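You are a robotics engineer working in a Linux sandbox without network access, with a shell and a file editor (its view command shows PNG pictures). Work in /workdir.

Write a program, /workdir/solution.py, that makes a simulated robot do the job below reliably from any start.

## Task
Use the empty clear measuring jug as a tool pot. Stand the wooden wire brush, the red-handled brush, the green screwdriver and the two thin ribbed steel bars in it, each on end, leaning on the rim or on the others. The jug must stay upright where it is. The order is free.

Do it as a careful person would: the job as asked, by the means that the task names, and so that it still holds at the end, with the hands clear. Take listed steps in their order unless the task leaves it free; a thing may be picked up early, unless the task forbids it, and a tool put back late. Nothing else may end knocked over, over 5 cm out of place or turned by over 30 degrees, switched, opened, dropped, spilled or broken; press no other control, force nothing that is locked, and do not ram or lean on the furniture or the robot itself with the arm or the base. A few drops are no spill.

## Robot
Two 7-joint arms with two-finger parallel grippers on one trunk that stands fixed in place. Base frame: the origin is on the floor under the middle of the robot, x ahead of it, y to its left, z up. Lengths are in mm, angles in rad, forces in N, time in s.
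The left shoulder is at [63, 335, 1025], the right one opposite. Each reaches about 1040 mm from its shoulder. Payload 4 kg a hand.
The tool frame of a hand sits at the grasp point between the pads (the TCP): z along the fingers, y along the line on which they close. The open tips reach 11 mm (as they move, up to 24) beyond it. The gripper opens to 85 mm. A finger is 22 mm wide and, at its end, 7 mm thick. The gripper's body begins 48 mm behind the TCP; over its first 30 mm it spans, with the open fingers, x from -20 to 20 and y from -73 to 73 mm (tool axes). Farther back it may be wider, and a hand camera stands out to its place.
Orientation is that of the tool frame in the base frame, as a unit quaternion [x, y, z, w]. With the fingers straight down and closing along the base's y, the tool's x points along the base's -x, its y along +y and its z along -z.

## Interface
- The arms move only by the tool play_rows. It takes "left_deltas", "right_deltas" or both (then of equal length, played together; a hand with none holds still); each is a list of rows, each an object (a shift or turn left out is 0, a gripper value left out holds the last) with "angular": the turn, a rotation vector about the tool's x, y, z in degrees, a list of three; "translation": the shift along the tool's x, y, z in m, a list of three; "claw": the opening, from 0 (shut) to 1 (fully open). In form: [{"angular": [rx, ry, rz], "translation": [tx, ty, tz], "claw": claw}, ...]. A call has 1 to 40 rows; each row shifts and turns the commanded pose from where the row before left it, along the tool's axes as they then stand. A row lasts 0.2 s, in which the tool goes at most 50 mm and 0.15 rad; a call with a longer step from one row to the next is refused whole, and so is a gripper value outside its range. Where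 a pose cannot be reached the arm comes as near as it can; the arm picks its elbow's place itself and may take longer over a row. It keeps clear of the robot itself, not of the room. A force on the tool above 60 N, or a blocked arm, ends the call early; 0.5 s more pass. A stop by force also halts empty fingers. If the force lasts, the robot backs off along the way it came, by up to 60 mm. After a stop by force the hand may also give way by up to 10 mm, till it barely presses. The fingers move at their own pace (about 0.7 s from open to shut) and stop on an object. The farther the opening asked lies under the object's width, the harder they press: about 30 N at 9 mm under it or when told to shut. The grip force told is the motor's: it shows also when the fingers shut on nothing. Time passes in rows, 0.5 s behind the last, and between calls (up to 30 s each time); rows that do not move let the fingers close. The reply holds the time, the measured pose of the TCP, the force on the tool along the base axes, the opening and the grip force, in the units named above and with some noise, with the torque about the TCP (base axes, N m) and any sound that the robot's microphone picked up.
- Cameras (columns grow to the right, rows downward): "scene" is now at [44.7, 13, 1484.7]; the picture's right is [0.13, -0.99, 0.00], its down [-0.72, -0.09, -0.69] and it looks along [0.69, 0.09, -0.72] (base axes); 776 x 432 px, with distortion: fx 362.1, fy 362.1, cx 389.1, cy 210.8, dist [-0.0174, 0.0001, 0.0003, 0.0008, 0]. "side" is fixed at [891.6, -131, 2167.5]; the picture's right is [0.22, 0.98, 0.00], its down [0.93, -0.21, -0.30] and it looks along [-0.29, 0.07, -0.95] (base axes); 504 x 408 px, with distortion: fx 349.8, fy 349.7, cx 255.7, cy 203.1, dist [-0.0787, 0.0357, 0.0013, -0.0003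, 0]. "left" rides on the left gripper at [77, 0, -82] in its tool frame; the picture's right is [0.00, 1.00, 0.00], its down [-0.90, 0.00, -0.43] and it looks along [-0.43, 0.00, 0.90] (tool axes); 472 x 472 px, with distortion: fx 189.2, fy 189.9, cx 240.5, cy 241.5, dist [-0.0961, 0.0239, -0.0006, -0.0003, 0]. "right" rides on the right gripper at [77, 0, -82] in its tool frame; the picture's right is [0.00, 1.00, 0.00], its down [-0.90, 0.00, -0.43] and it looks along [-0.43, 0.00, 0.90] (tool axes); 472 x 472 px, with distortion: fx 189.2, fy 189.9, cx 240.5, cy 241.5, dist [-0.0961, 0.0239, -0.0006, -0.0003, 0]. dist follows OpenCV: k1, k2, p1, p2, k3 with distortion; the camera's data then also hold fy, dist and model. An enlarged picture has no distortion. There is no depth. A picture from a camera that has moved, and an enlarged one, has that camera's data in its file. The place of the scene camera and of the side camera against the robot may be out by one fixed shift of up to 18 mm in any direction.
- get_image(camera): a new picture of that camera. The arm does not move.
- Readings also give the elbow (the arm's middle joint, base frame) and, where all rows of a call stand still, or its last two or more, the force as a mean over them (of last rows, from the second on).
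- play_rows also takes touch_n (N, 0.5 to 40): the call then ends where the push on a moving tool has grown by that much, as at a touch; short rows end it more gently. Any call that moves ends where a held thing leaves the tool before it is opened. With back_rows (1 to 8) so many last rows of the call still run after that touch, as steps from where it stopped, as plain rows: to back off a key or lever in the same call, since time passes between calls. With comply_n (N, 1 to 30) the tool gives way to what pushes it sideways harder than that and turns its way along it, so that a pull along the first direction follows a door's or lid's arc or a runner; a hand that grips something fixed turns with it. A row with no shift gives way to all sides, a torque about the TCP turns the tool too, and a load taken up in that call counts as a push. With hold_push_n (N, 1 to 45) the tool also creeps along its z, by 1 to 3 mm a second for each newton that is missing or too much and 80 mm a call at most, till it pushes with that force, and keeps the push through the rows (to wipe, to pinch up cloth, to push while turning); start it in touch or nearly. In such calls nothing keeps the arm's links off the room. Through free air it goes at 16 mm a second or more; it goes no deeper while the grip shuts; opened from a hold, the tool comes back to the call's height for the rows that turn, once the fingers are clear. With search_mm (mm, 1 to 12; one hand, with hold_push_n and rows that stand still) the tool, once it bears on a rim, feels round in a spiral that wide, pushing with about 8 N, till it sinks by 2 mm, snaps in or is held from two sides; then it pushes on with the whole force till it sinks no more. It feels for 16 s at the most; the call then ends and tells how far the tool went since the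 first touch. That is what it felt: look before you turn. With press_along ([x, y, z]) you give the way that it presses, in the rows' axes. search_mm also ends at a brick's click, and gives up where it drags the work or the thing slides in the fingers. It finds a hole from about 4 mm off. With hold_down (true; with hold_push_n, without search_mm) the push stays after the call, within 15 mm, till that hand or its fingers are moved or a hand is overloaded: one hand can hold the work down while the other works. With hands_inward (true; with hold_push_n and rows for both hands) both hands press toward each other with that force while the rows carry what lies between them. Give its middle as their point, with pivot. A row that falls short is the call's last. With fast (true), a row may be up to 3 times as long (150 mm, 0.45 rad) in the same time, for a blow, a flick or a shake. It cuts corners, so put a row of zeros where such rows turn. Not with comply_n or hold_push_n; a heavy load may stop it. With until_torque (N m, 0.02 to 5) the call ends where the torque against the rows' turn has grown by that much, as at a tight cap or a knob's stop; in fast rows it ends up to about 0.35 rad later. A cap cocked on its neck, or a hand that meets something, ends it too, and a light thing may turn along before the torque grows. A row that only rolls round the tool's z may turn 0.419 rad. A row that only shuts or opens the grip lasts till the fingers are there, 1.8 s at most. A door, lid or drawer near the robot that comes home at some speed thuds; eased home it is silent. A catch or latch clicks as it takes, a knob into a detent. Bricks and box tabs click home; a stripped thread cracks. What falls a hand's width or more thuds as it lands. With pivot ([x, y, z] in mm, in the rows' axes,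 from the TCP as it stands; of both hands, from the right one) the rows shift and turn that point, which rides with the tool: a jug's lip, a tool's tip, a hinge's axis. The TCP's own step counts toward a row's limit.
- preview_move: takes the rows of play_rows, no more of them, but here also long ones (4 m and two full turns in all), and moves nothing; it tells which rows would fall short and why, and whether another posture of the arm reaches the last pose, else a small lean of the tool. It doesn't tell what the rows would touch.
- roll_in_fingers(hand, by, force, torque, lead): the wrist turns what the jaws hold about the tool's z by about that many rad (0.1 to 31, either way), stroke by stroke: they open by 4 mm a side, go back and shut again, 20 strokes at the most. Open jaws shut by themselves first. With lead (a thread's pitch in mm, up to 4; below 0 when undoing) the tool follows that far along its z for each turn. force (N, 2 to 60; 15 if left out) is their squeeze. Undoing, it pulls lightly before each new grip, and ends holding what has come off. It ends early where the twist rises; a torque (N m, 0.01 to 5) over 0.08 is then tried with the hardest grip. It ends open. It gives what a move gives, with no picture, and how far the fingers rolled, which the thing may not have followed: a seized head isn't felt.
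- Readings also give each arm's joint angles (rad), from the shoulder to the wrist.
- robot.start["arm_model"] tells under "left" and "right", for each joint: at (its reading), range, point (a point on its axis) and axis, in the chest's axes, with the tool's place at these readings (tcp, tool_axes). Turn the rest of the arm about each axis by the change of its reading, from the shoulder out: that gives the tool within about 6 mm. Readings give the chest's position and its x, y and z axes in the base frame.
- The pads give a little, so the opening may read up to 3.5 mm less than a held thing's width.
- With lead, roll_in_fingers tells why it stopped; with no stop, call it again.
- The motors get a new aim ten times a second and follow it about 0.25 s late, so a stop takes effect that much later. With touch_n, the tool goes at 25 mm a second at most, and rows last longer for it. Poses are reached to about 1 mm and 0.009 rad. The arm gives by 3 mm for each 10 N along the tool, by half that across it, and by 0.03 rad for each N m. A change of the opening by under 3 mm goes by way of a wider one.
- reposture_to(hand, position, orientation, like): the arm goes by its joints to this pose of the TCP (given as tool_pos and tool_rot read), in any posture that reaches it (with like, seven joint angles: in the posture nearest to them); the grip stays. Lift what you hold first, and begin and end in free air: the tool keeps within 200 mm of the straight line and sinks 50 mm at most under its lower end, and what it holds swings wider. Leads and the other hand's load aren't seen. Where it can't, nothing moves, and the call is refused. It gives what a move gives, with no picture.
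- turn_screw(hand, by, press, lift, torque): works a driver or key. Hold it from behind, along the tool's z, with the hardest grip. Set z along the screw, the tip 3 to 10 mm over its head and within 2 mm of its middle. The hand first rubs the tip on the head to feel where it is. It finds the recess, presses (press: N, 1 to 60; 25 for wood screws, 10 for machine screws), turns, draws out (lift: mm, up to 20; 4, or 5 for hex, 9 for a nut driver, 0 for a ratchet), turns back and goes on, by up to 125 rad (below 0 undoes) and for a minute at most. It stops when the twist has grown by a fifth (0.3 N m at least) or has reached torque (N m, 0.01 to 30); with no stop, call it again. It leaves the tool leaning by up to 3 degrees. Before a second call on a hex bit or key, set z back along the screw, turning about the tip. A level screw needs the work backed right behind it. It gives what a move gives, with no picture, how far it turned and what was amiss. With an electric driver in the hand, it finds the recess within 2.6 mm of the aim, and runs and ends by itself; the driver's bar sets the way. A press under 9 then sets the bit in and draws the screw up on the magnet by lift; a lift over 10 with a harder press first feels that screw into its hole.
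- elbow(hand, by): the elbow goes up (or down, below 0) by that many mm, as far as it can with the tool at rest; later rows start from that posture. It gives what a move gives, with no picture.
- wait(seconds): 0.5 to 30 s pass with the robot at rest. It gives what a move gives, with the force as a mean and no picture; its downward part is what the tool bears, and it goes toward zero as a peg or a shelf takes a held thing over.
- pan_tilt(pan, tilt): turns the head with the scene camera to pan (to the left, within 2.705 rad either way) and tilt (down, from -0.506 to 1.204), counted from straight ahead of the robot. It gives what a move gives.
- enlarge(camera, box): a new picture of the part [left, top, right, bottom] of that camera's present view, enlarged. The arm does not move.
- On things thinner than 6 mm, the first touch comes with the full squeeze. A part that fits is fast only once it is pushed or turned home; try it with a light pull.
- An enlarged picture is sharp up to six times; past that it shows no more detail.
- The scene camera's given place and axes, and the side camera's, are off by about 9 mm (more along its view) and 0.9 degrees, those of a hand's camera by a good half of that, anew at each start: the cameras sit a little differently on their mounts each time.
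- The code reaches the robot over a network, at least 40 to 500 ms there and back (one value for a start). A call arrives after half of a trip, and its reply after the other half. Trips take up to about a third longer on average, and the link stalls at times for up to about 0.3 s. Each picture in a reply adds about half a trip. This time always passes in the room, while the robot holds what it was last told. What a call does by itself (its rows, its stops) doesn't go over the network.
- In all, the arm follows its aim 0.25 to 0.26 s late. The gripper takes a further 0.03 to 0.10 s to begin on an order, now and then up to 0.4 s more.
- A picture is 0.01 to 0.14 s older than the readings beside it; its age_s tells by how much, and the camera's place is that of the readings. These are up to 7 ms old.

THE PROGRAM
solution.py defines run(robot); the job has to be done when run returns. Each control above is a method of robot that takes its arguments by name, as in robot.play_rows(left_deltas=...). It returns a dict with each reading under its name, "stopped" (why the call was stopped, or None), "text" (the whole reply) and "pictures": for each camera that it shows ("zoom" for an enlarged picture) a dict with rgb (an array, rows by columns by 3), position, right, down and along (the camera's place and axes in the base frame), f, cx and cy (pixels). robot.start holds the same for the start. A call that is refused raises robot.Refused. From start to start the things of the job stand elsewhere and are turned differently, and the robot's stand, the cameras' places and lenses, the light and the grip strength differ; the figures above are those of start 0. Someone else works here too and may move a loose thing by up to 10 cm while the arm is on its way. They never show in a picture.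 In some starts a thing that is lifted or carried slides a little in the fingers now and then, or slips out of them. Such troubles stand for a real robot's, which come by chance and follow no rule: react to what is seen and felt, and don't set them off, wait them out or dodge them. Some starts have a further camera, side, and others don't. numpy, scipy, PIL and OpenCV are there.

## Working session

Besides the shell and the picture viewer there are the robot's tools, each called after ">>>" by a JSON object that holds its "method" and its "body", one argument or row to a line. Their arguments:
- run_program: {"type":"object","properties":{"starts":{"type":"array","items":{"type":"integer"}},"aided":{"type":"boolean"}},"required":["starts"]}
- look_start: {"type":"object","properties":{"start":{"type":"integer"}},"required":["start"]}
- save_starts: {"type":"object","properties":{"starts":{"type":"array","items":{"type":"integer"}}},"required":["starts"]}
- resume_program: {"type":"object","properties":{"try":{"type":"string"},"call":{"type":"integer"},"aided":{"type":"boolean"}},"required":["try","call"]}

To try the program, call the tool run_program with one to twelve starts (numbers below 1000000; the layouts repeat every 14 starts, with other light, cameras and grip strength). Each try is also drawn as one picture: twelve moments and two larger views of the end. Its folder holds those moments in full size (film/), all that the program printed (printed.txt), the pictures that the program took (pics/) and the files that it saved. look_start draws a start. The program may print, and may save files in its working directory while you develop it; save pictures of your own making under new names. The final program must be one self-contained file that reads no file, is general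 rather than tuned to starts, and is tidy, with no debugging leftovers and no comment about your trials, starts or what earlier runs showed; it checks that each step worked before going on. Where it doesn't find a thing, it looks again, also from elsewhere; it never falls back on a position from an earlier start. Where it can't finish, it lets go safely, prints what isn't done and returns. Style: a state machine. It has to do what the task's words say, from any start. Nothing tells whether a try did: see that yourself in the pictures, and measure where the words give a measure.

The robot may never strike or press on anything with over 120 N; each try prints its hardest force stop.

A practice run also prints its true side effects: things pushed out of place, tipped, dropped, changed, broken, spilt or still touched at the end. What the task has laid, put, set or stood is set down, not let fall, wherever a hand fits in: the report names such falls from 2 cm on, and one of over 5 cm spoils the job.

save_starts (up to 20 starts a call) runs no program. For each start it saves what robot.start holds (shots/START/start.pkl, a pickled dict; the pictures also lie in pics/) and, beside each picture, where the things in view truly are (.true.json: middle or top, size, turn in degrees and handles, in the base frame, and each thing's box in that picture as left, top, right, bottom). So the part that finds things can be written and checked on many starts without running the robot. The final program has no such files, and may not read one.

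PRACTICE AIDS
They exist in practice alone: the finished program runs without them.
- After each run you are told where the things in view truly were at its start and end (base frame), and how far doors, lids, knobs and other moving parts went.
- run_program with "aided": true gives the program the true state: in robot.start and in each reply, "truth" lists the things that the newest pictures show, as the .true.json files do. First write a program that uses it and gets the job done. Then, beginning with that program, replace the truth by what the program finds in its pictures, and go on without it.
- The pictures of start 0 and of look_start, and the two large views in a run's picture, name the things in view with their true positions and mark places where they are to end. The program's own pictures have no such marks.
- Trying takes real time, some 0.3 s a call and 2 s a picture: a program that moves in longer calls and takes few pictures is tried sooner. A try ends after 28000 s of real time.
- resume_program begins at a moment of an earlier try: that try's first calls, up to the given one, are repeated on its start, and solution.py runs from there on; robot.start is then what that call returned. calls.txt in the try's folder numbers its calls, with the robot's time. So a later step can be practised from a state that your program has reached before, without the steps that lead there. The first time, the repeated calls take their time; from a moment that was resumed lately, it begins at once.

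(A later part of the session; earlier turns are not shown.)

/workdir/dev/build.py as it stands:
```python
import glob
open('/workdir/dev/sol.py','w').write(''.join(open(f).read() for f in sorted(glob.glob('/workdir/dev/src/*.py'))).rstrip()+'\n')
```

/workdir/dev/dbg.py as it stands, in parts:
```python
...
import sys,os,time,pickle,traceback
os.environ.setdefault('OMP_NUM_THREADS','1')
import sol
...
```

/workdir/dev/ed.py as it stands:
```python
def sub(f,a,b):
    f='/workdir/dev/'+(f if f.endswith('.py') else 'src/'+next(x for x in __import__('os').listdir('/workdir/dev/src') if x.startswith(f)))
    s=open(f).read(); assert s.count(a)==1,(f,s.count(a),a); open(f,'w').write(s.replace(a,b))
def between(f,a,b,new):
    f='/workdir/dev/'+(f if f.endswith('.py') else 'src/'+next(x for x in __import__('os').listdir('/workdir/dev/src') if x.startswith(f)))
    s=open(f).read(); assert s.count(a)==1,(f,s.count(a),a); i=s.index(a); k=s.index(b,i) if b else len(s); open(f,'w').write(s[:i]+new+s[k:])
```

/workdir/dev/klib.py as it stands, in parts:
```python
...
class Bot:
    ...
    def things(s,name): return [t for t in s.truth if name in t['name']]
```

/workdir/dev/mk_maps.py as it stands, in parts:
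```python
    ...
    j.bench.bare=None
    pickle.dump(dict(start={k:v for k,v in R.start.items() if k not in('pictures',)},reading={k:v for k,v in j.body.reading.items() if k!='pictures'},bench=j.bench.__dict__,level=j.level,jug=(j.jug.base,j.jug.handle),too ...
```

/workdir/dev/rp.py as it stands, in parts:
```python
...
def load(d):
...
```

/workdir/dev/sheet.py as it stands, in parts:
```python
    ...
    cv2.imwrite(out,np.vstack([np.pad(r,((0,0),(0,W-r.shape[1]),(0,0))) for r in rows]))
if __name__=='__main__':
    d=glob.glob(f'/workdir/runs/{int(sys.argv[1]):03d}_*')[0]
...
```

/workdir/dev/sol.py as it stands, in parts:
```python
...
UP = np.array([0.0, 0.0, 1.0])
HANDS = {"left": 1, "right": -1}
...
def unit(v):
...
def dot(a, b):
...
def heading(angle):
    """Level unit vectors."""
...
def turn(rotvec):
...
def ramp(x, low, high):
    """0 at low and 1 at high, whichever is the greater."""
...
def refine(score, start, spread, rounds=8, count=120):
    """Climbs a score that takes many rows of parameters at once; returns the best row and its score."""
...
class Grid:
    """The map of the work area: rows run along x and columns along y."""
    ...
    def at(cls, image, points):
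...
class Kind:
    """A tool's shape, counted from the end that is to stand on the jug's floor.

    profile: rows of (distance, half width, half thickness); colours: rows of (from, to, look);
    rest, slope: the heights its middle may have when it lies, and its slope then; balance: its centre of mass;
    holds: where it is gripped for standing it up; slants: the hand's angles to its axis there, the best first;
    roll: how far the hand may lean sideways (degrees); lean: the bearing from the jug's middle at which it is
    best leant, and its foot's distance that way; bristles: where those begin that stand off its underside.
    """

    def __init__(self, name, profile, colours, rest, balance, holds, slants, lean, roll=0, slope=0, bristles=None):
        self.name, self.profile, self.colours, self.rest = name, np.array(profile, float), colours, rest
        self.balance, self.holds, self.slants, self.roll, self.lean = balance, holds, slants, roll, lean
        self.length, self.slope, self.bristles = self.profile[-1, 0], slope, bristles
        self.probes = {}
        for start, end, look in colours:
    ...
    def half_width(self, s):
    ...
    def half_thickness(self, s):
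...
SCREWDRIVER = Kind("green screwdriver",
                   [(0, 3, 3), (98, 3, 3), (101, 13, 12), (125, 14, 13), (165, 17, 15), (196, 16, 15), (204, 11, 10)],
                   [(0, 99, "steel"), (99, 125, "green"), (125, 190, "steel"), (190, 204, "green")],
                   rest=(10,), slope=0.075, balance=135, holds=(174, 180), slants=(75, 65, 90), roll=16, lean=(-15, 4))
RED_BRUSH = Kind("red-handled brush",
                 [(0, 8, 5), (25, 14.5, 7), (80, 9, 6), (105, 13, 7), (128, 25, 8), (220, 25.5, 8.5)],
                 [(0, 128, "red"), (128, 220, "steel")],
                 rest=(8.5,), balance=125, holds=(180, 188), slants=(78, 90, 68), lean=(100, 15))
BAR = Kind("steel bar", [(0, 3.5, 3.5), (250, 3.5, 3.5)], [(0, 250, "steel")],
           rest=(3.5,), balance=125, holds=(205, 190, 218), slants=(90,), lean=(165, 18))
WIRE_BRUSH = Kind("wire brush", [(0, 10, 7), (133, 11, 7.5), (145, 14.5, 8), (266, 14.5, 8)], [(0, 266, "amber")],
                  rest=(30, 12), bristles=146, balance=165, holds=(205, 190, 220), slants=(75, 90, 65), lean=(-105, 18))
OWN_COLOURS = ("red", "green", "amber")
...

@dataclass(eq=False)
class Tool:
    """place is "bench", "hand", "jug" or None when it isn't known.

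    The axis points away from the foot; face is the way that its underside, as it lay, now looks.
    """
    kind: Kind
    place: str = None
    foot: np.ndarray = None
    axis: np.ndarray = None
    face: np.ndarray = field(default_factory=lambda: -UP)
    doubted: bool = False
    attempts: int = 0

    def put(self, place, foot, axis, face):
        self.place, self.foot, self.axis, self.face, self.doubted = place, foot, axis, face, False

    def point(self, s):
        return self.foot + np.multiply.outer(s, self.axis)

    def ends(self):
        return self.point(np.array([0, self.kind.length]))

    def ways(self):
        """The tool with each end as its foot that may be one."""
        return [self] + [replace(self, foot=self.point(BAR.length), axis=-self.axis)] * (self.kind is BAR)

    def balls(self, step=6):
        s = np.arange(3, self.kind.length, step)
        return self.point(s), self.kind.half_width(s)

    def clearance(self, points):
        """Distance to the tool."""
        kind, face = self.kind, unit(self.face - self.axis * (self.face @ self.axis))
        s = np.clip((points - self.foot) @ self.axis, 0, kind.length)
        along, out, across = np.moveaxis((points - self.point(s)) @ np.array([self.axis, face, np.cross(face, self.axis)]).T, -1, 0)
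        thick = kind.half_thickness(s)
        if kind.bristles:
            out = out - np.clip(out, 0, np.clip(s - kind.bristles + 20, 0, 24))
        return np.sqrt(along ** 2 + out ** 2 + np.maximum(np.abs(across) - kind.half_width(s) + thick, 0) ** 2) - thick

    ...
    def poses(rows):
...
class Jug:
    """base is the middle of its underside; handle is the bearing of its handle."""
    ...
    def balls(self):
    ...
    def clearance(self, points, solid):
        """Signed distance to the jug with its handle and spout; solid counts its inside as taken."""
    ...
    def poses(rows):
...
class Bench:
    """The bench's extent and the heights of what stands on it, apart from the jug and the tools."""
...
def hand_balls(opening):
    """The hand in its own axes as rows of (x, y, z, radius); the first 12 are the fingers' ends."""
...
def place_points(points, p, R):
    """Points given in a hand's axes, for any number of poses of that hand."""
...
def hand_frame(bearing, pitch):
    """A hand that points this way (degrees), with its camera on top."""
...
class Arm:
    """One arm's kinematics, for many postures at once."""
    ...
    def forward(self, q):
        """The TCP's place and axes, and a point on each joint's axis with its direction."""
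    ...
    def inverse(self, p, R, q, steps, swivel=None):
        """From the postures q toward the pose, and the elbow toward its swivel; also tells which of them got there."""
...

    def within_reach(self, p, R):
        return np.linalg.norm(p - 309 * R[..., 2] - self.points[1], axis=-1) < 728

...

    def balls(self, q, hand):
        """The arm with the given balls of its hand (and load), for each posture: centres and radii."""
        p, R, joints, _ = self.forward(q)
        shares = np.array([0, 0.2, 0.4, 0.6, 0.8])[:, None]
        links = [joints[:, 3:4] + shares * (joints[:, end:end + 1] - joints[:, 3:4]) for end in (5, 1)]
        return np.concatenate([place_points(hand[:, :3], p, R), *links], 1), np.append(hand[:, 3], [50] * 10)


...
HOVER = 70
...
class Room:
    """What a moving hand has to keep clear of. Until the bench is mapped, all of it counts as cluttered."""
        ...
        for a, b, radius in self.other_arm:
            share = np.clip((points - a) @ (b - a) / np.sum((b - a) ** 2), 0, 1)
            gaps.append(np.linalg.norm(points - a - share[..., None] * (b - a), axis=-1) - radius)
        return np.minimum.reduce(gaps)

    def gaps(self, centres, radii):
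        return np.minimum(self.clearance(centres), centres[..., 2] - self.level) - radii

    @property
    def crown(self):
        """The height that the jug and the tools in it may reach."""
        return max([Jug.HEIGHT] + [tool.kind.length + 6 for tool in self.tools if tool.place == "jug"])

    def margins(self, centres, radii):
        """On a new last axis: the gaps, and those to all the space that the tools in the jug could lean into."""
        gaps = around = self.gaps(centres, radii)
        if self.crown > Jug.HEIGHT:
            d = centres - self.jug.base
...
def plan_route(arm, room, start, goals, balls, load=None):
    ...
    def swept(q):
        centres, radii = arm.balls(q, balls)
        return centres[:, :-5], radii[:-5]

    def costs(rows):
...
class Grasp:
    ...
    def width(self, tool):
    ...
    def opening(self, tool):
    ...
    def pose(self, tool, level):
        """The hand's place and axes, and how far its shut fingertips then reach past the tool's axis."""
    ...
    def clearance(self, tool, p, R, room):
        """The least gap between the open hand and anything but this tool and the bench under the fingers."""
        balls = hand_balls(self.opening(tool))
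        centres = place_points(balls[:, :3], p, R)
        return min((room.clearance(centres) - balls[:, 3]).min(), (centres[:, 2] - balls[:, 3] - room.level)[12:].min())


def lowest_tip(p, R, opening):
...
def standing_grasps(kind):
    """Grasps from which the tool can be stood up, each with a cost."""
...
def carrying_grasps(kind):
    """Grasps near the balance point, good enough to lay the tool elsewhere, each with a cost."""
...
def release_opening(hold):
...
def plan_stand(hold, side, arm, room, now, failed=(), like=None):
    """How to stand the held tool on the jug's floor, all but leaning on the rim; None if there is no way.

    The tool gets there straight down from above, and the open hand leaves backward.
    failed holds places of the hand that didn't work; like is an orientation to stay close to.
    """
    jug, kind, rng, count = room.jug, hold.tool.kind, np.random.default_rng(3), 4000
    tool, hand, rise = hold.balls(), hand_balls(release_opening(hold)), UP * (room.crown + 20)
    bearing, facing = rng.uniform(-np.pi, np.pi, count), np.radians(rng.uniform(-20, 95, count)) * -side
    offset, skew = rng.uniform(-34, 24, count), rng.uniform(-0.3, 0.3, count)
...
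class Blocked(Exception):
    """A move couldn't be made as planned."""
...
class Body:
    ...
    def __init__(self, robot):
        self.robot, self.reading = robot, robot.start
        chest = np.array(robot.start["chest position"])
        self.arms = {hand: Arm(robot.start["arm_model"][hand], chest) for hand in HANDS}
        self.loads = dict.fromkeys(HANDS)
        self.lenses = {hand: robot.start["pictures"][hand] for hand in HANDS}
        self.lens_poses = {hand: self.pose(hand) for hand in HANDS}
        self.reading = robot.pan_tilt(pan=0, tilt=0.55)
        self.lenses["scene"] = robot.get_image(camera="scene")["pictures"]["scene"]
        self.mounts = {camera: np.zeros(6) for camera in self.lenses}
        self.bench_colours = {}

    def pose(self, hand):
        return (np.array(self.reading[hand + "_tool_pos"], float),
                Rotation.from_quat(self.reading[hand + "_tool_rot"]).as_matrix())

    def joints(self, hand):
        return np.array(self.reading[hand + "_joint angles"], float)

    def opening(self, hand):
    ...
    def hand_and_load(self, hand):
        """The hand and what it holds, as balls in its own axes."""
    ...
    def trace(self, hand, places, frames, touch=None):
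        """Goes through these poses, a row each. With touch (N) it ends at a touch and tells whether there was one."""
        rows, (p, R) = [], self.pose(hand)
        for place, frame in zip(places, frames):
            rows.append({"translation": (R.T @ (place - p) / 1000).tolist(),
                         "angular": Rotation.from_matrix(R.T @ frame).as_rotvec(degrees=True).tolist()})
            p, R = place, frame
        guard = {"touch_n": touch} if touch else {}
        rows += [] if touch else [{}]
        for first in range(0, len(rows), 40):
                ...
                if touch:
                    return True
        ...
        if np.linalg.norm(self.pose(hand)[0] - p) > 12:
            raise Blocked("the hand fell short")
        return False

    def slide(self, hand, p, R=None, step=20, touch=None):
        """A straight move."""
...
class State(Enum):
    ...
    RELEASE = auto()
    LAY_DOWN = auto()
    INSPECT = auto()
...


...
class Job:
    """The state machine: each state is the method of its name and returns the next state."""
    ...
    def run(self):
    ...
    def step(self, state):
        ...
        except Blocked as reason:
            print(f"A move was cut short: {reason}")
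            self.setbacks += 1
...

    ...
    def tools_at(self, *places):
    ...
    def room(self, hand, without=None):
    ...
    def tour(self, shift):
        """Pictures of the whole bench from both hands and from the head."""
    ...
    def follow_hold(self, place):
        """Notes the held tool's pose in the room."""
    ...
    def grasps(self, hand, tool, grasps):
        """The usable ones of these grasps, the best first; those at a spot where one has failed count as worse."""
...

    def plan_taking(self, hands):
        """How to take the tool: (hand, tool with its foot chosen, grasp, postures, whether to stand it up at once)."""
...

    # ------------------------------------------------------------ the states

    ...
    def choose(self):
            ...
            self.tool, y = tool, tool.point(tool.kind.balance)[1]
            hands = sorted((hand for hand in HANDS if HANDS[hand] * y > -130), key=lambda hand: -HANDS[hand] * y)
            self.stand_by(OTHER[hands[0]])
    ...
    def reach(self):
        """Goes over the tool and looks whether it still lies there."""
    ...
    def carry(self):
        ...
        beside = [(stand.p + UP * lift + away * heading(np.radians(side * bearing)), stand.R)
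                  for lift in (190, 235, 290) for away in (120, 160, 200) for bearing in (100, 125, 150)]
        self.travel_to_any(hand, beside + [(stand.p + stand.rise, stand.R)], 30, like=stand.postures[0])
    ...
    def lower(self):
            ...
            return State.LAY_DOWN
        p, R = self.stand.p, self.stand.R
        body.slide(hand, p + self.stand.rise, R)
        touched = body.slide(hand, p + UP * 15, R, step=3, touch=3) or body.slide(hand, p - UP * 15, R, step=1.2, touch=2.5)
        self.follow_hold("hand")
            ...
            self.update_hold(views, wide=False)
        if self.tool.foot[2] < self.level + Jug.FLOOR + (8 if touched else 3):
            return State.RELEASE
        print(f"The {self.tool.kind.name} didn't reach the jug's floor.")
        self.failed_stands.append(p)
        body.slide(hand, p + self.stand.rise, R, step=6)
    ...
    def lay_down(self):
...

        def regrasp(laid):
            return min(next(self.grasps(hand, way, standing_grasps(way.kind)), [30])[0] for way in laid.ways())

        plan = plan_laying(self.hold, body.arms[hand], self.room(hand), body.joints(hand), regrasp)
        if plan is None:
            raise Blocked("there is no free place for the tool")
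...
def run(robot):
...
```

```bash
cd /workdir/dev; cat > kin.py <<'E'
"""Kinematic harness: kin.py LAYOUTS SEEDS [v]; seed 0 is the recorded layout, others scatter the things."""
import os; os.environ['OMP_NUM_THREADS']='1'; os.environ['OPENBLAS_NUM_THREADS']='1'
import sys,pickle,time,traceback
import sol
from sol import *
np.set_printoptions(precision=1,suppress=True,linewidth=200)
KINDS={k.name:k for k in (SCREWDRIVER,RED_BRUSH,WIRE_BRUSH,BAR)}
class SimBody(Body):
    def __init__(s,m,job):
        st=m['start']; s.job=job; chest=np.array(st['chest position'])
        s.arms={h:Arm(st['arm_model'][h],chest) for h in HANDS}; s.loads=dict.fromkeys(HANDS); s.reading={}; s.lenses={'left':{'rgb':np.zeros((9,9))},'right':{'rgb':np.zeros((9,9))},'scene':0}
        s.t=0; s.high=0; s.off=0
        for h in HANDS: s.put(h,np.array(st[h+'_joint angles'])); s.reading[h+'_width']=85
    def put(s,h,q,dt=0):
        p,R,pts,_=s.arms[h].forward(q[None]); s.t+=dt
        s.reading.update({h+'_tool_pos':p[0],h+'_tool_rot':Rotation.from_matrix(R[0]).as_quat(),h+'_joint angles':q,h+'_elbow':pts[0,3]})
        if s.loads[h]:
            c=place_points(s.loads[h].balls()[:,:3],p[0],R[0]); m=c.mean(0)
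            if np.linalg.norm((c[c[:,2].argmin()]-s.job.jug.base)[:2])>50:
                s.high+=dt*(c[:,2].min()>s.job.level+130); s.off+=dt*(m[0]<s.job.bench.front+30)
    def set_fingers(s,h,o): s.reading[h+'_width']=o if o else s.job.grasp.width(s.job.tool); s.t+=1
    def look(s,*a,**k): return None
    def trace(s,h,places,frames,touch=None):
        q=s.joints(h); arm=s.arms[h]
        for p,R in zip(places,frames):
            if touch:
                low=lowest_tip(p,R,s.opening(h)); floor=s.job.level
                if s.loads[h]:
                    b=s.loads[h].balls(); c=place_points(b[:,:3],p,R); i=(c[:,2]-b[:,3]).argmin()
                    low=min(low,c[i,2]-b[i,3]+(9 if s.loads[h].tool.kind.bristles and abs(R[2]@s.loads[h].axis)<.5 else 0))
                    if np.linalg.norm((c[i]-s.job.jug.base)[:2])<50: low=(p+R@s.loads[h].foot)[2]-4
                if low<floor: return True
            lo,hi=arm.low,arm.high; arm.low,arm.high=lo-.13,hi+.13
            q1,ok=arm.inverse(p,R,q[None],5); arm.low,arm.high=lo,hi
            q=q1[0]; s.put(h,q,.2)
        if np.linalg.norm(s.pose(h)[0]-p)>12: raise Blocked('fell short')
        return False
    def follow(s,h,route,p,R):
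        q=s.joints(h)
        for k in route:
            for x in np.linspace(q,k,7)[1:]: s.put(h,x,(1+np.abs(k-q).max()*2.6)/6)
            q=k
        s.trace(h,[p],[R])
class Sim(Job):
    def __init__(s,n,seed,verbose=False):
        m=pickle.load(open(f'/workdir/dev/maps/{n}.pkl','rb')); s.m=m; s.verbose=verbose; s.rng=rng=np.random.default_rng(seed*100+n); s.seed=seed
        B=sol.Body; sol.Body=lambda r:SimBody(m,s); Job.__init__(s,None); sol.Body=B
        s.seq=''; s.costs=[]; sol.print=lambda *a:setattr(s,'seq',s.seq+'['+a[0].replace('A move was cut short: ','').replace('there is ','')[:30]+']')
    def look_over_bench(s): return []
    def survey(s):
        s.surveys+=1; s.tour(-40*(s.surveys-1)); m,rng=s.m,s.rng
        s.bench=Bench.__new__(Bench); s.bench.__dict__=m['bench']; s.level=m['level']; s.jug=Jug(*m['jug']); s.jug.base=s.jug.base.copy()
        if s.seed:
            for _ in range(999):
                s.jug.base[:2]=s.bench.front+rng.uniform(110,290),rng.uniform(-120,150); s.jug.handle=rng.uniform(0,6.3)
                if s.bench.clearance(s.jug.base+UP*30+heading(np.arange(12)/2)*75).min()>15: break
        for t,(k,f,a) in zip(s.tools,m['tools']):
            t.put('bench',f,a,-UP)
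            if s.seed:
                t.place=None
                for _ in range(9999):
                    y=rng.uniform(*{SCREWDRIVER:(0,420),RED_BRUSH:(250,560),WIRE_BRUSH:(-470,-170),BAR:(-420,20)}[t.kind]); c=np.array([s.bench.front+rng.uniform(70,400 if y>0 else 310),y,s.level+t.kind.rest[0]])
                    t.axis=unit(heading(rng.uniform(0,6.3) if y>0 or rng.random()<.3 else rng.normal(0,.3)+np.pi*rng.integers(2))+UP*t.kind.slope); t.foot=c-t.axis*t.kind.length/2
                    C,r=t.balls(); room=Room(s.level,s.bench,s.jug,s.tools_at('bench'),())
                    if (room.clearance(C)-r).min()>25 and Grid.at(s.bench.inset,C).min()>15: break
                t.place='bench'
        return State.CHOOSE
    def update_lying(s,v): pass
    def update_standing(s,v): pass
    def update_jug(s,v): return True
    def update_hold(s,v,wide=True): s.follow_hold('hand')
    def straddles(s): return True
    def look_at_jug(s): return []
    def look_from_above(s,*a): Job.look_from_above(s,*a); return []
    def open_hand(s,place,o):
        t=s.tool; Job.open_hand(s,place,o)
        if place=='bench':
            c=t.point(t.kind.length/2); c[2]=s.level+t.kind.rest[0]; t.axis=unit(unit(t.axis*(1,1,0))+UP*t.kind.slope); t.foot=c-t.axis*t.kind.length/2; t.face=-UP
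    def release(s):
        s.costs.append(s.stand.cost); r=Job.release(s); t=s.tool
        if s.rng.random()<.5:
            b=np.arctan2(t.axis[1],t.axis[0])+s.rng.normal(0,.3)
            for u in [t]+[u for u in s.tools_at('jug') if u is not t and t.kind is WIRE_BRUSH and s.rng.random()<.5]:
                if u is not t: b=(b+np.arctan2(u.axis[1],u.axis[0]))/2 if u.kind is SCREWDRIVER else np.arctan2(u.axis[1],u.axis[0])+s.rng.normal(0,.3)
                u.foot=s.jug.base+UP*4-heading(b)*(42-u.kind.half_thickness(0)); u.axis=unit(s.jug.base+UP*145+heading(b)*(55-u.kind.half_thickness(160))-u.foot)
        return r
    def step(s,st):
        s.seq+={'SURVEY':'V','CHOOSE':'','GRIP':'','CARRY':'c','LOWER':'','RELEASE':'r','LAY_DOWN':'D','INSPECT':'','SEARCH':'S','RECOVER':'!'}.get(st.name,'') if st is not State.REACH else f" {s.hand[0]}{s.tool.kind.name[0].upper()}"+('' if s.direct else '~')
        if s.verbose: print(st.name,f't{s.body.t:.0f}',*((s.tool.kind.name,s.grasp,s.tool.point(s.tool.kind.length/2),np.degrees(np.arctan2(*s.tool.axis[1::-1])).round()) if st is State.REACH else (s.body.joints(s.hand),s.body.pose(s.hand)[0]) if s.hand else ()))
        if len(s.seq)>150: return State.FINISH
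        return Job.step(s,st)
def one(a):
    t=time.process_time(); j=Sim(*a)
    try: j.run()
    except Exception: j.seq+=traceback.format_exc()[-400:]
    ok=all(t.place=='jug' for t in j.tools)
    return ok,f"{a[0]}/{a[1]} {'ok' if ok else 'FAIL'} t{j.body.t:.0f} hi{j.body.high:.0f} off{j.body.off:.0f} cpu{time.process_time()-t:.0f} c{np.round(j.costs).astype(int).tolist()} {j.seq.replace('[All five tools stand in the ju]','')[:110]}"
if __name__=='__main__':
    from multiprocessing import Pool
    L=[int(f[:-4]) for f in os.listdir('/workdir/dev/maps')] if sys.argv[1]=='all' else list(map(int,sys.argv[1].split(',')))
    A=[(n,k,'v' in sys.argv[3:]) for k in map(int,sys.argv[2].split(',')) for n in sorted(L)]
    with Pool(2) as P:
        good=0
        for ok,line in P.imap(one,A):
            good+=ok
            if not(ok and 'q' in sys.argv[3:] and '[' not in line.split('] ',1)[1]): print(line,flush=True)
    print(good,'of',len(A))
E
time python kin.py all 0
```

```text
3/0 ok t377 hi31 off0 cpu15 c[2, 10, 5, 8, 12] V lGcr lRcr rWcr rScr rScr
4/0 ok t396 hi27 off0 cpu16 c[2, 2, 3, 9, 11] V lGcr lR~D lRcr rWcr rScr rScr
5/0 ok t404 hi31 off0 cpu17 c[3, 2, 4, 16, 18] V lG~D lGcr lRcr rWcr rScr rScr
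6/0 ok t400 hi41 off0 cpu17 c[2, 2, 14, 18, 19] V lGcr lR~D lRcr rWcr rScr rScr
7/0 ok t374 hi25 off0 cpu14 c[2, 3, 3, 5, 6] V lGcr lRcr rWcr rScr rScr
8/0 FAIL t535 hi22 off0 cpu21 c[4, 12, 14, 35] V lGcr lRcr rWcr rS~D rScr rS~D rS~D rS~D rS~D rS~D rS~D rS~D rS~D rS~D[Not done: not in the jug: stee]
9/0 ok t592 hi44 off3 cpu19 c[4, 2, 12, 16, 23] V lGcr lR~D lRcr rW~D rW~D rW~D rW~D rW~D rW~D rW~D rW~D rWcr rScr rS~D rScr
10/0 FAIL t547 hi16 off2 cpu41 c[1, 3, 15] V[no clear way]!V[no clear way]!V lGcr lR~D lRcr rWcr rS~D rS~D rS~D rS~D rS~D rS~D rS~D rS~D rS~D rS~D rS~D r
11/0 ok t429 hi26 off0 cpu15 c[2, 8, 4, 13, 19] V lG~D lGcr lRcr rWcr rScr rS~D rScr
12/0 FAIL t180 hi3 off0 cpu5 c[4] V lG~D lGcr rW~D[no free place for the tool]!D[no free place for the tool]!D[no free place for the tool]!D[no 
13/0 FAIL t526 hi21 off1 cpu45 c[4, 3, 3] V lG~D lGcr lRcr rW~D rWcr rS~D rS~D rS~D rS~D rS~D rS~D rS~D rS~D rS~D rS~D rS~D[no free place for the tool]!
7 of 11
real	2m13.184s
user	3m42.212s
sys	0m4.486s
```

```bash
cd /workdir/dev; cp sol.py sol016.py; python - <<'E'
from ed import *
between('40',"    def within_reach","    def balls(self, q, hand)",'''    def bend(self, p, R):
        """About how far the wrist is bent at these poses, with the elbow up; infinite where they are out of reach."""
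        upper, fore = np.linalg.norm(np.diff(self.points[1::2], axis=0), axis=1)
        way = p - 309 * R[..., 2] - self.points[1]
        span, way = np.linalg.norm(way, axis=-1, keepdims=True), unit(way)
        cos = np.clip((span ** 2 + fore ** 2 - upper ** 2) / (2 * span * fore), -1, 1)
        forearm = way * cos + unit(way * way[..., 2:] - UP) * np.sqrt(1 - cos ** 2)
        return np.where(np.abs(span[..., 0] - 518) < 210, np.arccos(np.clip(dot(forearm, R[..., 2]), -1, 1)), np.inf)

    def within_reach(self, p, R):
        return self.bend(p, R) < 1.9

    def postures(self, poses, now):
        """Postures at the first pose from which the arm can follow the others smoothly, the nearest first."""
        if not all(self.within_reach(*pose) for pose in poses):
            return []
        way = poses[0][0] - 309 * poses[0][1][:, 2] - self.points[1]
        swing = np.arctan2(way[1], way[0]) * self.axes[0, 2]
        seeds = np.array([now] + [(swing, 0.5, swivel, 1.5, *wrist) for swivel in (0, -0.6, 0.6)
                                  for wrist in itertools.product((-1.6, 0, 1.6), (-1, 1), (-2, 0, 2))])
        first, good = self.inverse(*poses[0], seeds, 26, np.append(0, seeds[1:, 2]))
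        q = first = first[good & (np.abs(first[:, 0]) < 1.4) & (np.abs(first[:, 2]) < 0.9)]
        smooth = np.ones(len(q), bool)
        for pose in poses[1:] if len(q) else ():
            after, reached = self.inverse(*pose, q, 7)
            q, smooth = after, smooth & reached & (np.abs(after - q).max(1) < 0.9)
        cost = (np.linalg.norm(first - now, axis=1) + 3 * np.abs(first[:, 2]) + np.maximum(np.abs(first[:, 4]) - 2, 0)
                + 0.5 * (first[:, 5] * now[5] < 0) + 5 * np.maximum(np.abs(q[:, 6]) - 2.6, 0))
        found = []
        for i in np.argsort(cost):
            if smooth[i] and all(np.abs(first[i] - other).max() > 1 for other in found):
                found.append(first[i])
        return found

''')
between('50',"@dataclass\nclass Stand:",None,'''@dataclass
class Stand:
    """The hand's pose with the tool standing in the jug, the rise from there to above all, the postures up there."""
    p: np.ndarray
    R: np.ndarray
    rise: np.ndarray
    postures: list
    cost: float


def stand_poses(hold, room, rows):
    """The hand's places, axes and rises that stand the held tool on the jug's floor.

    A row holds: the bearing of the tool's lean, its foot's place along and across that bearing, its gap to the rim,
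    the hand's bearing, and how far the way in is slanted from the plumb line (0) to the tool's axis (1).
    """
    jug, outward, facing, tool = room.jug, heading(rows[:, 0]), heading(rows[:, 4]), hold.balls()
    tool = tool[(tool[:, :3] - hold.foot) @ hold.axis > 90]
    feet = jug.base + UP * (jug.FLOOR + 1) + outward * rows[:, 1:2] + np.cross(UP, outward) * rows[:, 2:3]
    ahead = unit(UP - hold.axis * hold.axis[2])
    in_hand = np.array([hold.axis, ahead, np.cross(hold.axis, ahead)])
    at_rim = np.full(len(rows), 30.0)
    for _ in range(4):
        axes = unit(jug.base + UP * jug.HEIGHT + outward * at_rim[:, None] - feet)
        ahead = unit(facing - axes * dot(axes, facing)[:, None])
        R = np.stack([axes, ahead, np.cross(axes, ahead)], -1) @ in_hand
        p = feet - R @ hold.foot
        gaps = jug.clearance(place_points(tool[:, :3], p, R), solid=False) - tool[:, 3]
        at_rim += gaps.min(1) - np.maximum(rows[:, 3], 3)
    return p, R, (room.crown + 20) * (UP + np.clip(rows[:, 5:], 0, 1) * (axes / axes[:, 2:] - UP))


def plan_stand(hold, side, arm, room, now, failed=(), like=None):
    """How to stand the held tool in the jug, by preference all but leaning on the rim; None if there is no way.

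    The tool gets there in a straight line from above, and the open hand leaves backward.
    failed holds pairs of places of the hand and the foot where it stuck; like is an orientation to stay close to.
    """
    jug, kind, rng = room.jug, hold.tool.kind, np.random.default_rng(3)
    tool, hand, flat = hold.balls(), hand_balls(release_opening(hold)), kind.half_width(170) > 1.5 * kind.half_thickness(170)
    lowest = (tool[:, :3] - hold.foot) @ hold.axis < 25

    def score(rows, lifts=(0, 18, 36, 56, 80, 110, 150, 200), backs=(30, 70)):
        p, R, rise = stand_poses(hold, room, rows)
        outward, axes = heading(rows[:, 0]), R @ hold.axis
        lean = np.degrees(np.arcsin(dot(axes, outward)))
        bends = np.array([arm.bend(p + rise * share, R) for share in (0, 0.5, 1)] + [arm.bend(p - 70 * R[..., 2], R)])
        cost = (0.5 * np.maximum(14 - lean, 0) + 4 * np.abs(rows[:, 2]) / np.maximum(45 - rows[:, 1], 10)
                + 0.3 * np.maximum(rows[:, 3] - 3, 0) + 0.5 * np.abs(rows[:, 5]) + 2 * np.abs(rows[:, 4] * -side - 0.95)
                + 5 * flat * (1 - np.abs(dot(unit(R[..., 2] * (1, 1, 0)), outward))) + 10 * np.maximum(0.4 - bends.min(0), 0)
                + kind.lean[2] * (1 - np.cos(rows[:, 0] - np.radians(kind.lean[0]))) + 0.08 * np.abs(rows[:, 1] - kind.lean[1]))
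        if like is not None:
            cost += 4 * Rotation.from_matrix(R @ like.T).magnitude()
        places = np.array([p + rise * lift / rise[:, 2:] for lift in lifts] + [p - R[..., 2] * back for back in backs])
        hand_gap = room.gaps(place_points(hand[:, :3], places, R), hand[:, 3]).min((0, 2))
        points = place_points(tool[:, :3], places[:len(lifts)], R)
        wall_gap = (jug.clearance(points, solid=False) - tool[:, 3] - 4 * lowest).min((0, 2))
        gaps = [other.clearance(points) for other in room.tools if other.place == "jug"]
        for spot, foot in failed:
            cost += 8 * ramp(np.linalg.norm(p - spot, axis=1), 40, 0)
            gaps.append(np.linalg.norm(points - foot, axis=-1) - 6)
        tool_gap = np.min([(gap - tool[:, 3]).min((0, 2)) for gap in gaps] + [np.full(len(rows), 99)], axis=0)
        cost += np.maximum(28 - hand_gap, 0) ** 2 / 25 + np.maximum(12 - tool_gap, 0) ** 2 / 10
        return -cost - 100 * ((hand_gap < 5) | (tool_gap < -3) | (wall_gap < 1.5) | (lean < 4) | (bends.max(0) > 1.85))

    rows = rng.uniform((-np.pi, -36, -14, -20, -1.9 * side, -0.5), (np.pi, 38, 14, 25, 0.7 * side, 1), (4000, 6))
    rows[:, 5] = np.maximum(rows[:, 5], 0)
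    rows = rows[np.argsort(-score(rows, (0,), ()))[:300]]
    rows, fits = rows[np.argsort(-score(rows))], []
    while len(rows) and len(fits) < 3:
        fits.append(refine(score, rows[0], (0.2, 6, 4, 5, 0.2, 0.25), rounds=5, count=50))
        rows = rows[(np.cos(rows[:, 0] - rows[0, 0]) < 0.8) | (np.abs(rows[:, 4] - rows[0, 4]) > 0.5)]
    for row, value in sorted(fits, key=lambda fit: -fit[1]):
        p, R, rise = (part[0] for part in stand_poses(hold, room, row[None]))
        postures = arm.postures([(p + rise * share, R) for share in (1, 0.67, 0.33, 0)] + [(p - 70 * R[:, 2], R)], now)
        if postures and value > -100:
            return Stand(p, R, rise, postures, -value)
    return None


def plan_laying(hold, arm, room, now, takers):
    """The hand's pose that lays the tool on a free patch of bench, from which it can be taken to be stood up.

    takers holds, for each arm that could take it from there, that arm and a cost.
    Returns (place, axes, postures over it), or None.
    """
    kind, rng, count = hold.tool.kind, np.random.default_rng(4), 9000
    here, frame = (part[0] for part in arm.forward(now[None])[:2])
    axis = unit(heading(0) + UP * kind.slope)
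    laid = Tool(kind, "bench", UP * (room.level + kind.rest[0]) - axis * kind.length / 2, axis)
    middles = rng.uniform((room.bench.front, here[1] - 500, 0), (room.bench.front + 450, here[1] + 500, 0), (count, 3))
    turns = turn(np.outer(rng.uniform(-np.pi, np.pi, count), UP))
    points = place_points(laid.point(np.linspace(0, kind.length, 14)), middles, turns)
    free = np.minimum(room.clearance(points).min(1) - kind.profile[:, 1].max() - 16, Grid.at(room.bench.inset, points).min(1) - 30)
    middles, turns, free = middles[free > 0], turns[free > 0], free[free > 0]

    def rate(arm, room, p, R, opening):
        """The hand's pose at each place, and a cost for its being there."""
        p, R, hand = middles + turns @ p, turns @ R, hand_balls(opening)
        gap = room.grasp_gaps(hand, p, R)
        far = (gap < 6) | ~(arm.within_reach(p, R) & arm.within_reach(p + UP * (HOVER + 15), R))
        return p, R, np.maximum(30 - gap, 0) / 4 + 100 * far

    ahead, down = unit(UP - hold.axis * hold.axis[2]), unit(axis * axis[2] - UP)
    R = np.column_stack([axis, down, np.cross(axis, down)]) @ np.array([hold.axis, ahead, np.cross(hold.axis, ahead)])
    p, R, cost = rate(arm, room, laid.foot - R @ hold.foot, R, hold.opening + 18)
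    grasp, alone = standing_grasps(kind)[0][1], replace(room, other_arm=())
    again = [rate(taker, alone, *grasp.pose(way, room.level)[:2], grasp.opening(way))[2] + extra
             for taker, extra in takers for way in laid.ways()]
    cost += (np.minimum(np.min(again, axis=0), 40) + np.linalg.norm(p - here, axis=1) / 150
             + Rotation.from_matrix(R @ frame.T).magnitude() / 2 + np.maximum(40 - free, 0) / 8)
    options = [(cost[i] + np.linalg.norm(postures[0] - now) / 2, p[i], R[i], postures) for i in np.argsort(cost)[:12]
               if cost[i] < 100 and (postures := arm.postures([(p[i] + UP * HOVER, R[i]), (p[i], R[i])], now))]
    return min(options, key=lambda option: option[0])[1:] if options else None

''')
sub('50','''    @property
    def crown(self):''','''    def grasp_gaps(self, hand, p, R):
        """How clear a hand comes down to these poses, the bench's top aside; tools in the jug get a wider berth."""
        centres = place_points(hand[:, :3], np.array([p + UP * lift for lift in (0, HOVER / 2, HOVER)]), R)
        gaps = [self.clearance(centres)] + [tool.clearance(centres) - 15 for tool in self.tools if tool.place == "jug"]
        return (np.min(gaps, axis=0) - hand[:, 3]).min((0, -1))

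    @property
    def crown(self):''')
sub('50','''        centres = place_points(balls[:, :3], p, R)
        return min((room.clearance(centres) - balls[:, 3]).min(), (centres[:, 2] - balls[:, 3] - room.level)[12:].min())''',
'''        heights = place_points(balls[:, :3], p, R)[:, 2] - balls[:, 3] - room.level
        return min(room.grasp_gaps(balls, p, R), heights[12:].min())''')
sub('20','lean=(-15, 4))','lean=(-15, 4, 6))'); sub('20','lean=(100, 15))','lean=(100, 15, 6))'); sub('20','lean=(-105, 18))','lean=(-105, 18, 6))')
sub('20','holds=(205, 190, 218), slants=(90,), lean=(165, 18))','holds=(218, 230, 203), slants=(90,), lean=(150, 18, 2))')
sub('20','''    best leant, and its foot's distance that way; bristles''','''    best leant, its foot's distance that way, and how much that matters; bristles''')
between('70',"    def plan_taking","    # ------------------------------------------------------------ the states",'''    def takers(self):
        """For each hand: what it would cost to stand the tool up from its usual grasp, or None."""
        tool = Tool(self.tool.kind, "bench", UP * (self.level + self.tool.kind.rest[0]), heading(0))
        grasp = standing_grasps(tool.kind)[0][1]
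        hold, room = grasp.hold(tool, *grasp.pose(tool, self.level)[:2]), replace(self.room("left", self.tool), other_arm=())
        stands = {hand: plan_stand(hold, side, self.body.arms[hand], room, self.body.joints(hand)) for hand, side in HANDS.items()}
        return {hand: stand.cost / 3 if stand else 30 for hand, stand in stands.items()}

    def plan_taking(self, hands):
        """How to take the tool: (hand, tool with its foot chosen, grasp, postures, whether to stand it up at once)."""
        options, stands = [], {}
        for hand, way in itertools.product(hands, self.tool.ways()):
            for cost, grasp, postures in self.grasps(hand, way, standing_grasps(way.kind)):
                key = hand, grasp.s
                if key not in stands and not any(cost > option[0] for option in options):
                    stands[key] = self.plan_stand(hand, grasp.hold(way, *grasp.pose(way, self.level)[:2]))
                if stands.get(key):
                    options.append((cost + stands[key].cost / 3 + 2 * (hand != hands[0]), (hand, way, grasp, postures, True)))
        handicap = 6 + 3 * self.tool.attempts
        if not any(option[0] < handicap for option in options):
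            handicap += min(self.takers().values())
            for hand in hands:
                for cost, grasp, postures in itertools.islice(self.grasps(hand, self.tool, carrying_grasps(self.tool.kind)), 1):
                    options.append((cost + handicap, (hand, self.tool, grasp, postures, False)))
        return min(options, key=lambda option: option[0], default=(0, None))[1]

''')
between('70',"\n        def regrasp(laid):","        if plan is None:",'''        takers = [(body.arms[taker], cost + 2 * (taker != hand)) for taker, cost in self.takers().items()]
        plan = plan_laying(self.hold, body.arms[hand], self.room(hand), body.joints(hand), takers)
''')
sub('70',"self.failed_stands.append(p)","self.failed_stands.append((p, self.tool.foot))")
sub('70',"body.slide(hand, p + UP * 15, R, step=3, touch=3) or body.slide(hand, p - UP * 15, R, step=1.2, touch=2.5)",
"body.slide(hand, p + last, R, step=3, touch=3) or body.slide(hand, p - last, R, step=1.2, touch=2.5)")
sub('70',"        p, R = self.stand.p, self.stand.R\n","        p, R, last = self.stand.p, self.stand.R, 15 * unit(self.stand.rise)\n")
sub('70',"(8 if touched else 3)","(8 if touched else 3) + 4 * min(len(self.failed_stands), 2)")
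sub('70',"for lift in (190, 235, 290) for away in (120, 160, 200) for bearing in (100, 125, 150)]","for lift in (70, 130, 190, 260) for away in (140, 180, 220) for bearing in (100, 80, 125)]")
sub('70',"            hands = sorted((hand for hand in HANDS if HANDS[hand] * y > -130), key=lambda hand: -HANDS[hand] * y)",
"            hands = sorted((hand for hand in HANDS if HANDS[hand] * y > -250), key=lambda hand: -HANDS[hand] * y)")
E
python build.py; time python kin.py all 0
```

```text
3/0 FAIL t67 hi0 off0 cpu2 c[] V0.7 * side, 1), (4000, 6))
  File "numpy/random/_generator.pyx", line 1112, in numpy.random._generator.Genera
4/0 FAIL t126 hi2 off0 cpu4 c[4] V lGcr0.7 * side, 1), (4000, 6))
  File "numpy/random/_generator.pyx", line 1112, in numpy.random._generator.G
5/0 FAIL t67 hi0 off0 cpu1 c[] V0.7 * side, 1), (4000, 6))
  File "numpy/random/_generator.pyx", line 1112, in numpy.random._generator.Genera
6/0 FAIL t67 hi0 off0 cpu2 c[] V0.7 * side, 1), (4000, 6))
  File "numpy/random/_generator.pyx", line 1112, in numpy.random._generator.Genera
7/0 FAIL t184 hi4 off0 cpu5 c[4, 3] V lGcr lRcr0.7 * side, 1), (4000, 6))
  File "numpy/random/_generator.pyx", line 1112, in numpy.random._genera
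8/0 FAIL t194 hi9 off0 cpu6 c[3, 10] V lGcr lRcr0.7 * side, 1), (4000, 6))
  File "numpy/random/_generator.pyx", line 1112, in numpy.random._genera
9/0 FAIL t129 hi3 off0 cpu3 c[3] V lGcr0.7 * side, 1), (4000, 6))
  File "numpy/random/_generator.pyx", line 1112, in numpy.random._generator.G
10/0 FAIL t117 hi0 off0 cpu3 c[] V[no clear way]!V[no clear way]!V0.7 * side, 1), (4000, 6))
  File "numpy/random/_generator.pyx", line 1112, i
11/0 FAIL t67 hi0 off0 cpu1 c[] V0.7 * side, 1), (4000, 6))
  File "numpy/random/_generator.pyx", line 1112, in numpy.random._generator.Genera
12/0 FAIL t64 hi0 off0 cpu1 c[] V0.7 * side, 1), (4000, 6))
  File "numpy/random/_generator.pyx", line 1112, in numpy.random._generator.Genera
13/0 FAIL t64 hi0 off0 cpu1 c[] V0.7 * side, 1), (4000, 6))
  File "numpy/random/_generator.pyx", line 1112, in numpy.random._generator.Genera
0 of 11
real	0m15.665s
user	0m28.941s
sys	0m0.976s
```

```bash
cd /workdir/dev; python - <<'E'
from ed import *
sub('50',"rng.uniform((-np.pi, -36, -14, -20, -1.9 * side, -0.5), (np.pi, 38, 14, 25, 0.7 * side, 1), (4000, 6))","rng.uniform((-np.pi, -36, -14, -20, -0.7, -0.5), (np.pi, 38, 14, 25, 1.9, 1), (4000, 6))")
sub('50',"    rows[:, 5] = np.maximum(rows[:, 5], 0)\n","    rows[:, 4], rows[:, 5] = -side * rows[:, 4], np.maximum(rows[:, 5], 0)\n")
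E
python build.py; time python kin.py all 0; python - <<'E'
from kin import *
j=Sim(10,0); b=j.body
print(b.joints('right'),b.pose('right')[0])
p,R=np.array([530,-110,1200.]),hand_frame(10,65)
ps=b.arms['right'].postures([(p,R)],b.joints('right')); print(ps)
room=j.room('right'); balls=b.hand_and_load('right')
for q in np.linspace(b.joints('right'),ps[0],8):
    C,r=b.arms['right'].balls(q[None],balls); g=(room.gaps(C,r))[0,:-5]; print(g.min().round(),g.argmin(),C[0,g.argmin()])
E
```

```text
3/0 ok t418 hi59 off0 cpu18 c[3, 6, 2, 7, 16] V lGcr lRcr rWcr rScr[no clear way]! rScr
4/0 ok t403 hi38 off0 cpu18 c[3, 2, 3, 8, 8] V lGcr lR~D lRcr rWcr rScr rScr
5/0 ok t491 hi37 off12 cpu23 c[3, 2, 3, 12, 12] V lG~D lGcr lRcr rWcr rS~D rScr rS~D rScr
6/0 ok t406 hi39 off0 cpu22 c[3, 2, 8, 2, 8] V lGcr lR~D lRcr rWcr rScr rScr
7/0 ok t382 hi24 off0 cpu15 c[4, 3, 2, 4, 9] V lGcr lRcr rWcr rScr rScr
8/0 ok t427 hi67 off0 cpu18 c[3, 10, 7, 7, 16] V lGcr lRcr rWcr rS~D rScr rScr
9/0 ok t471 hi46 off3 cpu23 c[3, 2, 6, 4, 12] V lGcr lR~D lRcr rW~D rWcr rScr rS~D rScr
10/0 ok t537 hi27 off7 cpu27 c[3, 2, 7, 11, 18] V[no clear way]!V[no clear way]!V lGcr lR~D lRcr rWcr rS~D rScr rS~D rScr
11/0 FAIL t331 hi26 off0 cpu15 c[3, 5, 2, 3] V lG~D lGcr lRcr rWcr rScr[Not done: not in the jug: stee]
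12/0 FAIL t397 hi29 off0 cpu20 c[3, 2, 2, 2] V lG~D lGcr rW~D rWcr rScr rScr[Not done: not in the jug: red-]
13/0 ok t423 hi37 off2 cpu22 c[3, 3, 3, 8, 11] V lG~D lGcr lRcr rW~D rWcr rScr rScr
9 of 11
[ 1.8 -0.2  1.   1.3  0.2  1.9  2.5] [ 309.8 -214.  1236.2]
[array([ 0.5,  0.2,  0. ,  1.2,  0.1,  1.3, -0.4]), array([ 0.3,  0.2, -0.3,  1.2, -2.9, -1.3,  2.7])]
65.0 44 [ 251.6 -186.1 1387.2]
40.0 40 [ 247.8 -160.9 1331.9]
23.0 45 [  61.8 -361.2 1444.5]
3.0 45 [  63.5 -339.4 1445.5]
-7.0 45 [  72.8 -319.9 1445.3]
-7.0 45 [  88.7 -304.7 1443.8]
5.0 45 [ 109.8 -295.5 1441.2]
28.0 45 [ 134.4 -293.5 1437.3]
real	1m56.852s
user	3m40.464s
sys	0m1.738s
```

```bash
cd /workdir/dev; python - <<'E'
from ed import *
sub('40',"""        shares = np.array([0, 0.2, 0.4, 0.6, 0.8])[:, None]
        links = [joints[:, 3:4] + shares * (joints[:, end:end + 1] - joints[:, 3:4]) for end in (5, 1)]
""","""        shares = np.array([0.8, 0.6, 0.4, 0.2, 0])[:, None]
        links = [joints[:, 3:4] + shares * (joints[:, end:end + 1] - joints[:, 3:4]) for end in (5, 1)]
""")
sub('50',"return centres[:, :-5], radii[:-5]","return centres[:, :-6], radii[:-6]")
E
python build.py; cat > t_g.py <<'E'
from kin import *
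import collections
j=Sim(int(sys.argv[1]),int(sys.argv[2])); j.run(); print(j.seq)
for t in j.tools_at('bench'):
    j.tool=t; print(t.kind.name,t.point(t.kind.length/2),t.axis*100,'jug',j.jug.base)
    for hand in HANDS:
      for nm,G in(('stand',standing_grasps(t.kind)),('carry',carrying_grasps(t.kind))):
        c=collections.Counter(); room=j.room(hand,t); arm=j.body.arms[hand]; gaps=[]; bends=[]
        for way in t.ways():
          for cost,g in G:
            p,R,depth=g.pose(way,j.level)
            if not depth>t.kind.half_thickness(g.s)/2-5: c['shallow']+=1; continue
            bends.append(max(arm.bend(p+UP*HOVER,R),arm.bend(p,R)))
            if not arm.within_reach(p+UP*HOVER,R): c['reach']+=1; continue
            gaps.append(g.clearance(way,p,R,room))
            if gaps[-1]<=3: c['gap']+=1; continue
            c['ok' if arm.postures([(p+UP*HOVER,R),(p,R)],j.body.joints(hand)) else 'ik']+=1
        print(' ',hand,nm,dict(c),'maxgap',np.max(gaps+[-99]).round(),'minbend',np.min(bends).round(2))
E
python t_g.py 11 0 & python t_g.py 12 0; wait
```

```text
V lG~D lGcr lRcr rWcr rScr[Not done: not in the jug: stee]
steel bar [730.2  14.7 905.3] [99.8 -6.   0.5] jug [691.9 141.  902.5]
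  left stand {'reach': 6, 'gap': 6} maxgap -21.0 minbend 1.63
  left carry {'reach': 528, 'gap': 120} maxgap -3.0 minbend 1.23
  right stand {'reach': 10, 'gap': 2} maxgap -21.0 minbend 1.74
  right carry {'reach': 568, 'gap': 80} maxgap -3.0 minbend 1.27
V lG~D lGcr rW~D rWcr rScr rScr[Not done: not in the jug: red-]
red-handled brush [868.3 424.1 904.9] [-99.6  -8.3  -3. ] jug [743.5  39.1 901.6]
  left stand {'shallow': 8, 'reach': 4} maxgap -99 minbend inf
  left carry {'reach': 88, 'shallow': 452} maxgap -99 minbend inf
  right stand {'shallow': 8, 'reach': 4} maxgap -99 minbend inf
  right carry {'reach': 88, 'shallow': 452} maxgap -99 minbend inf
```

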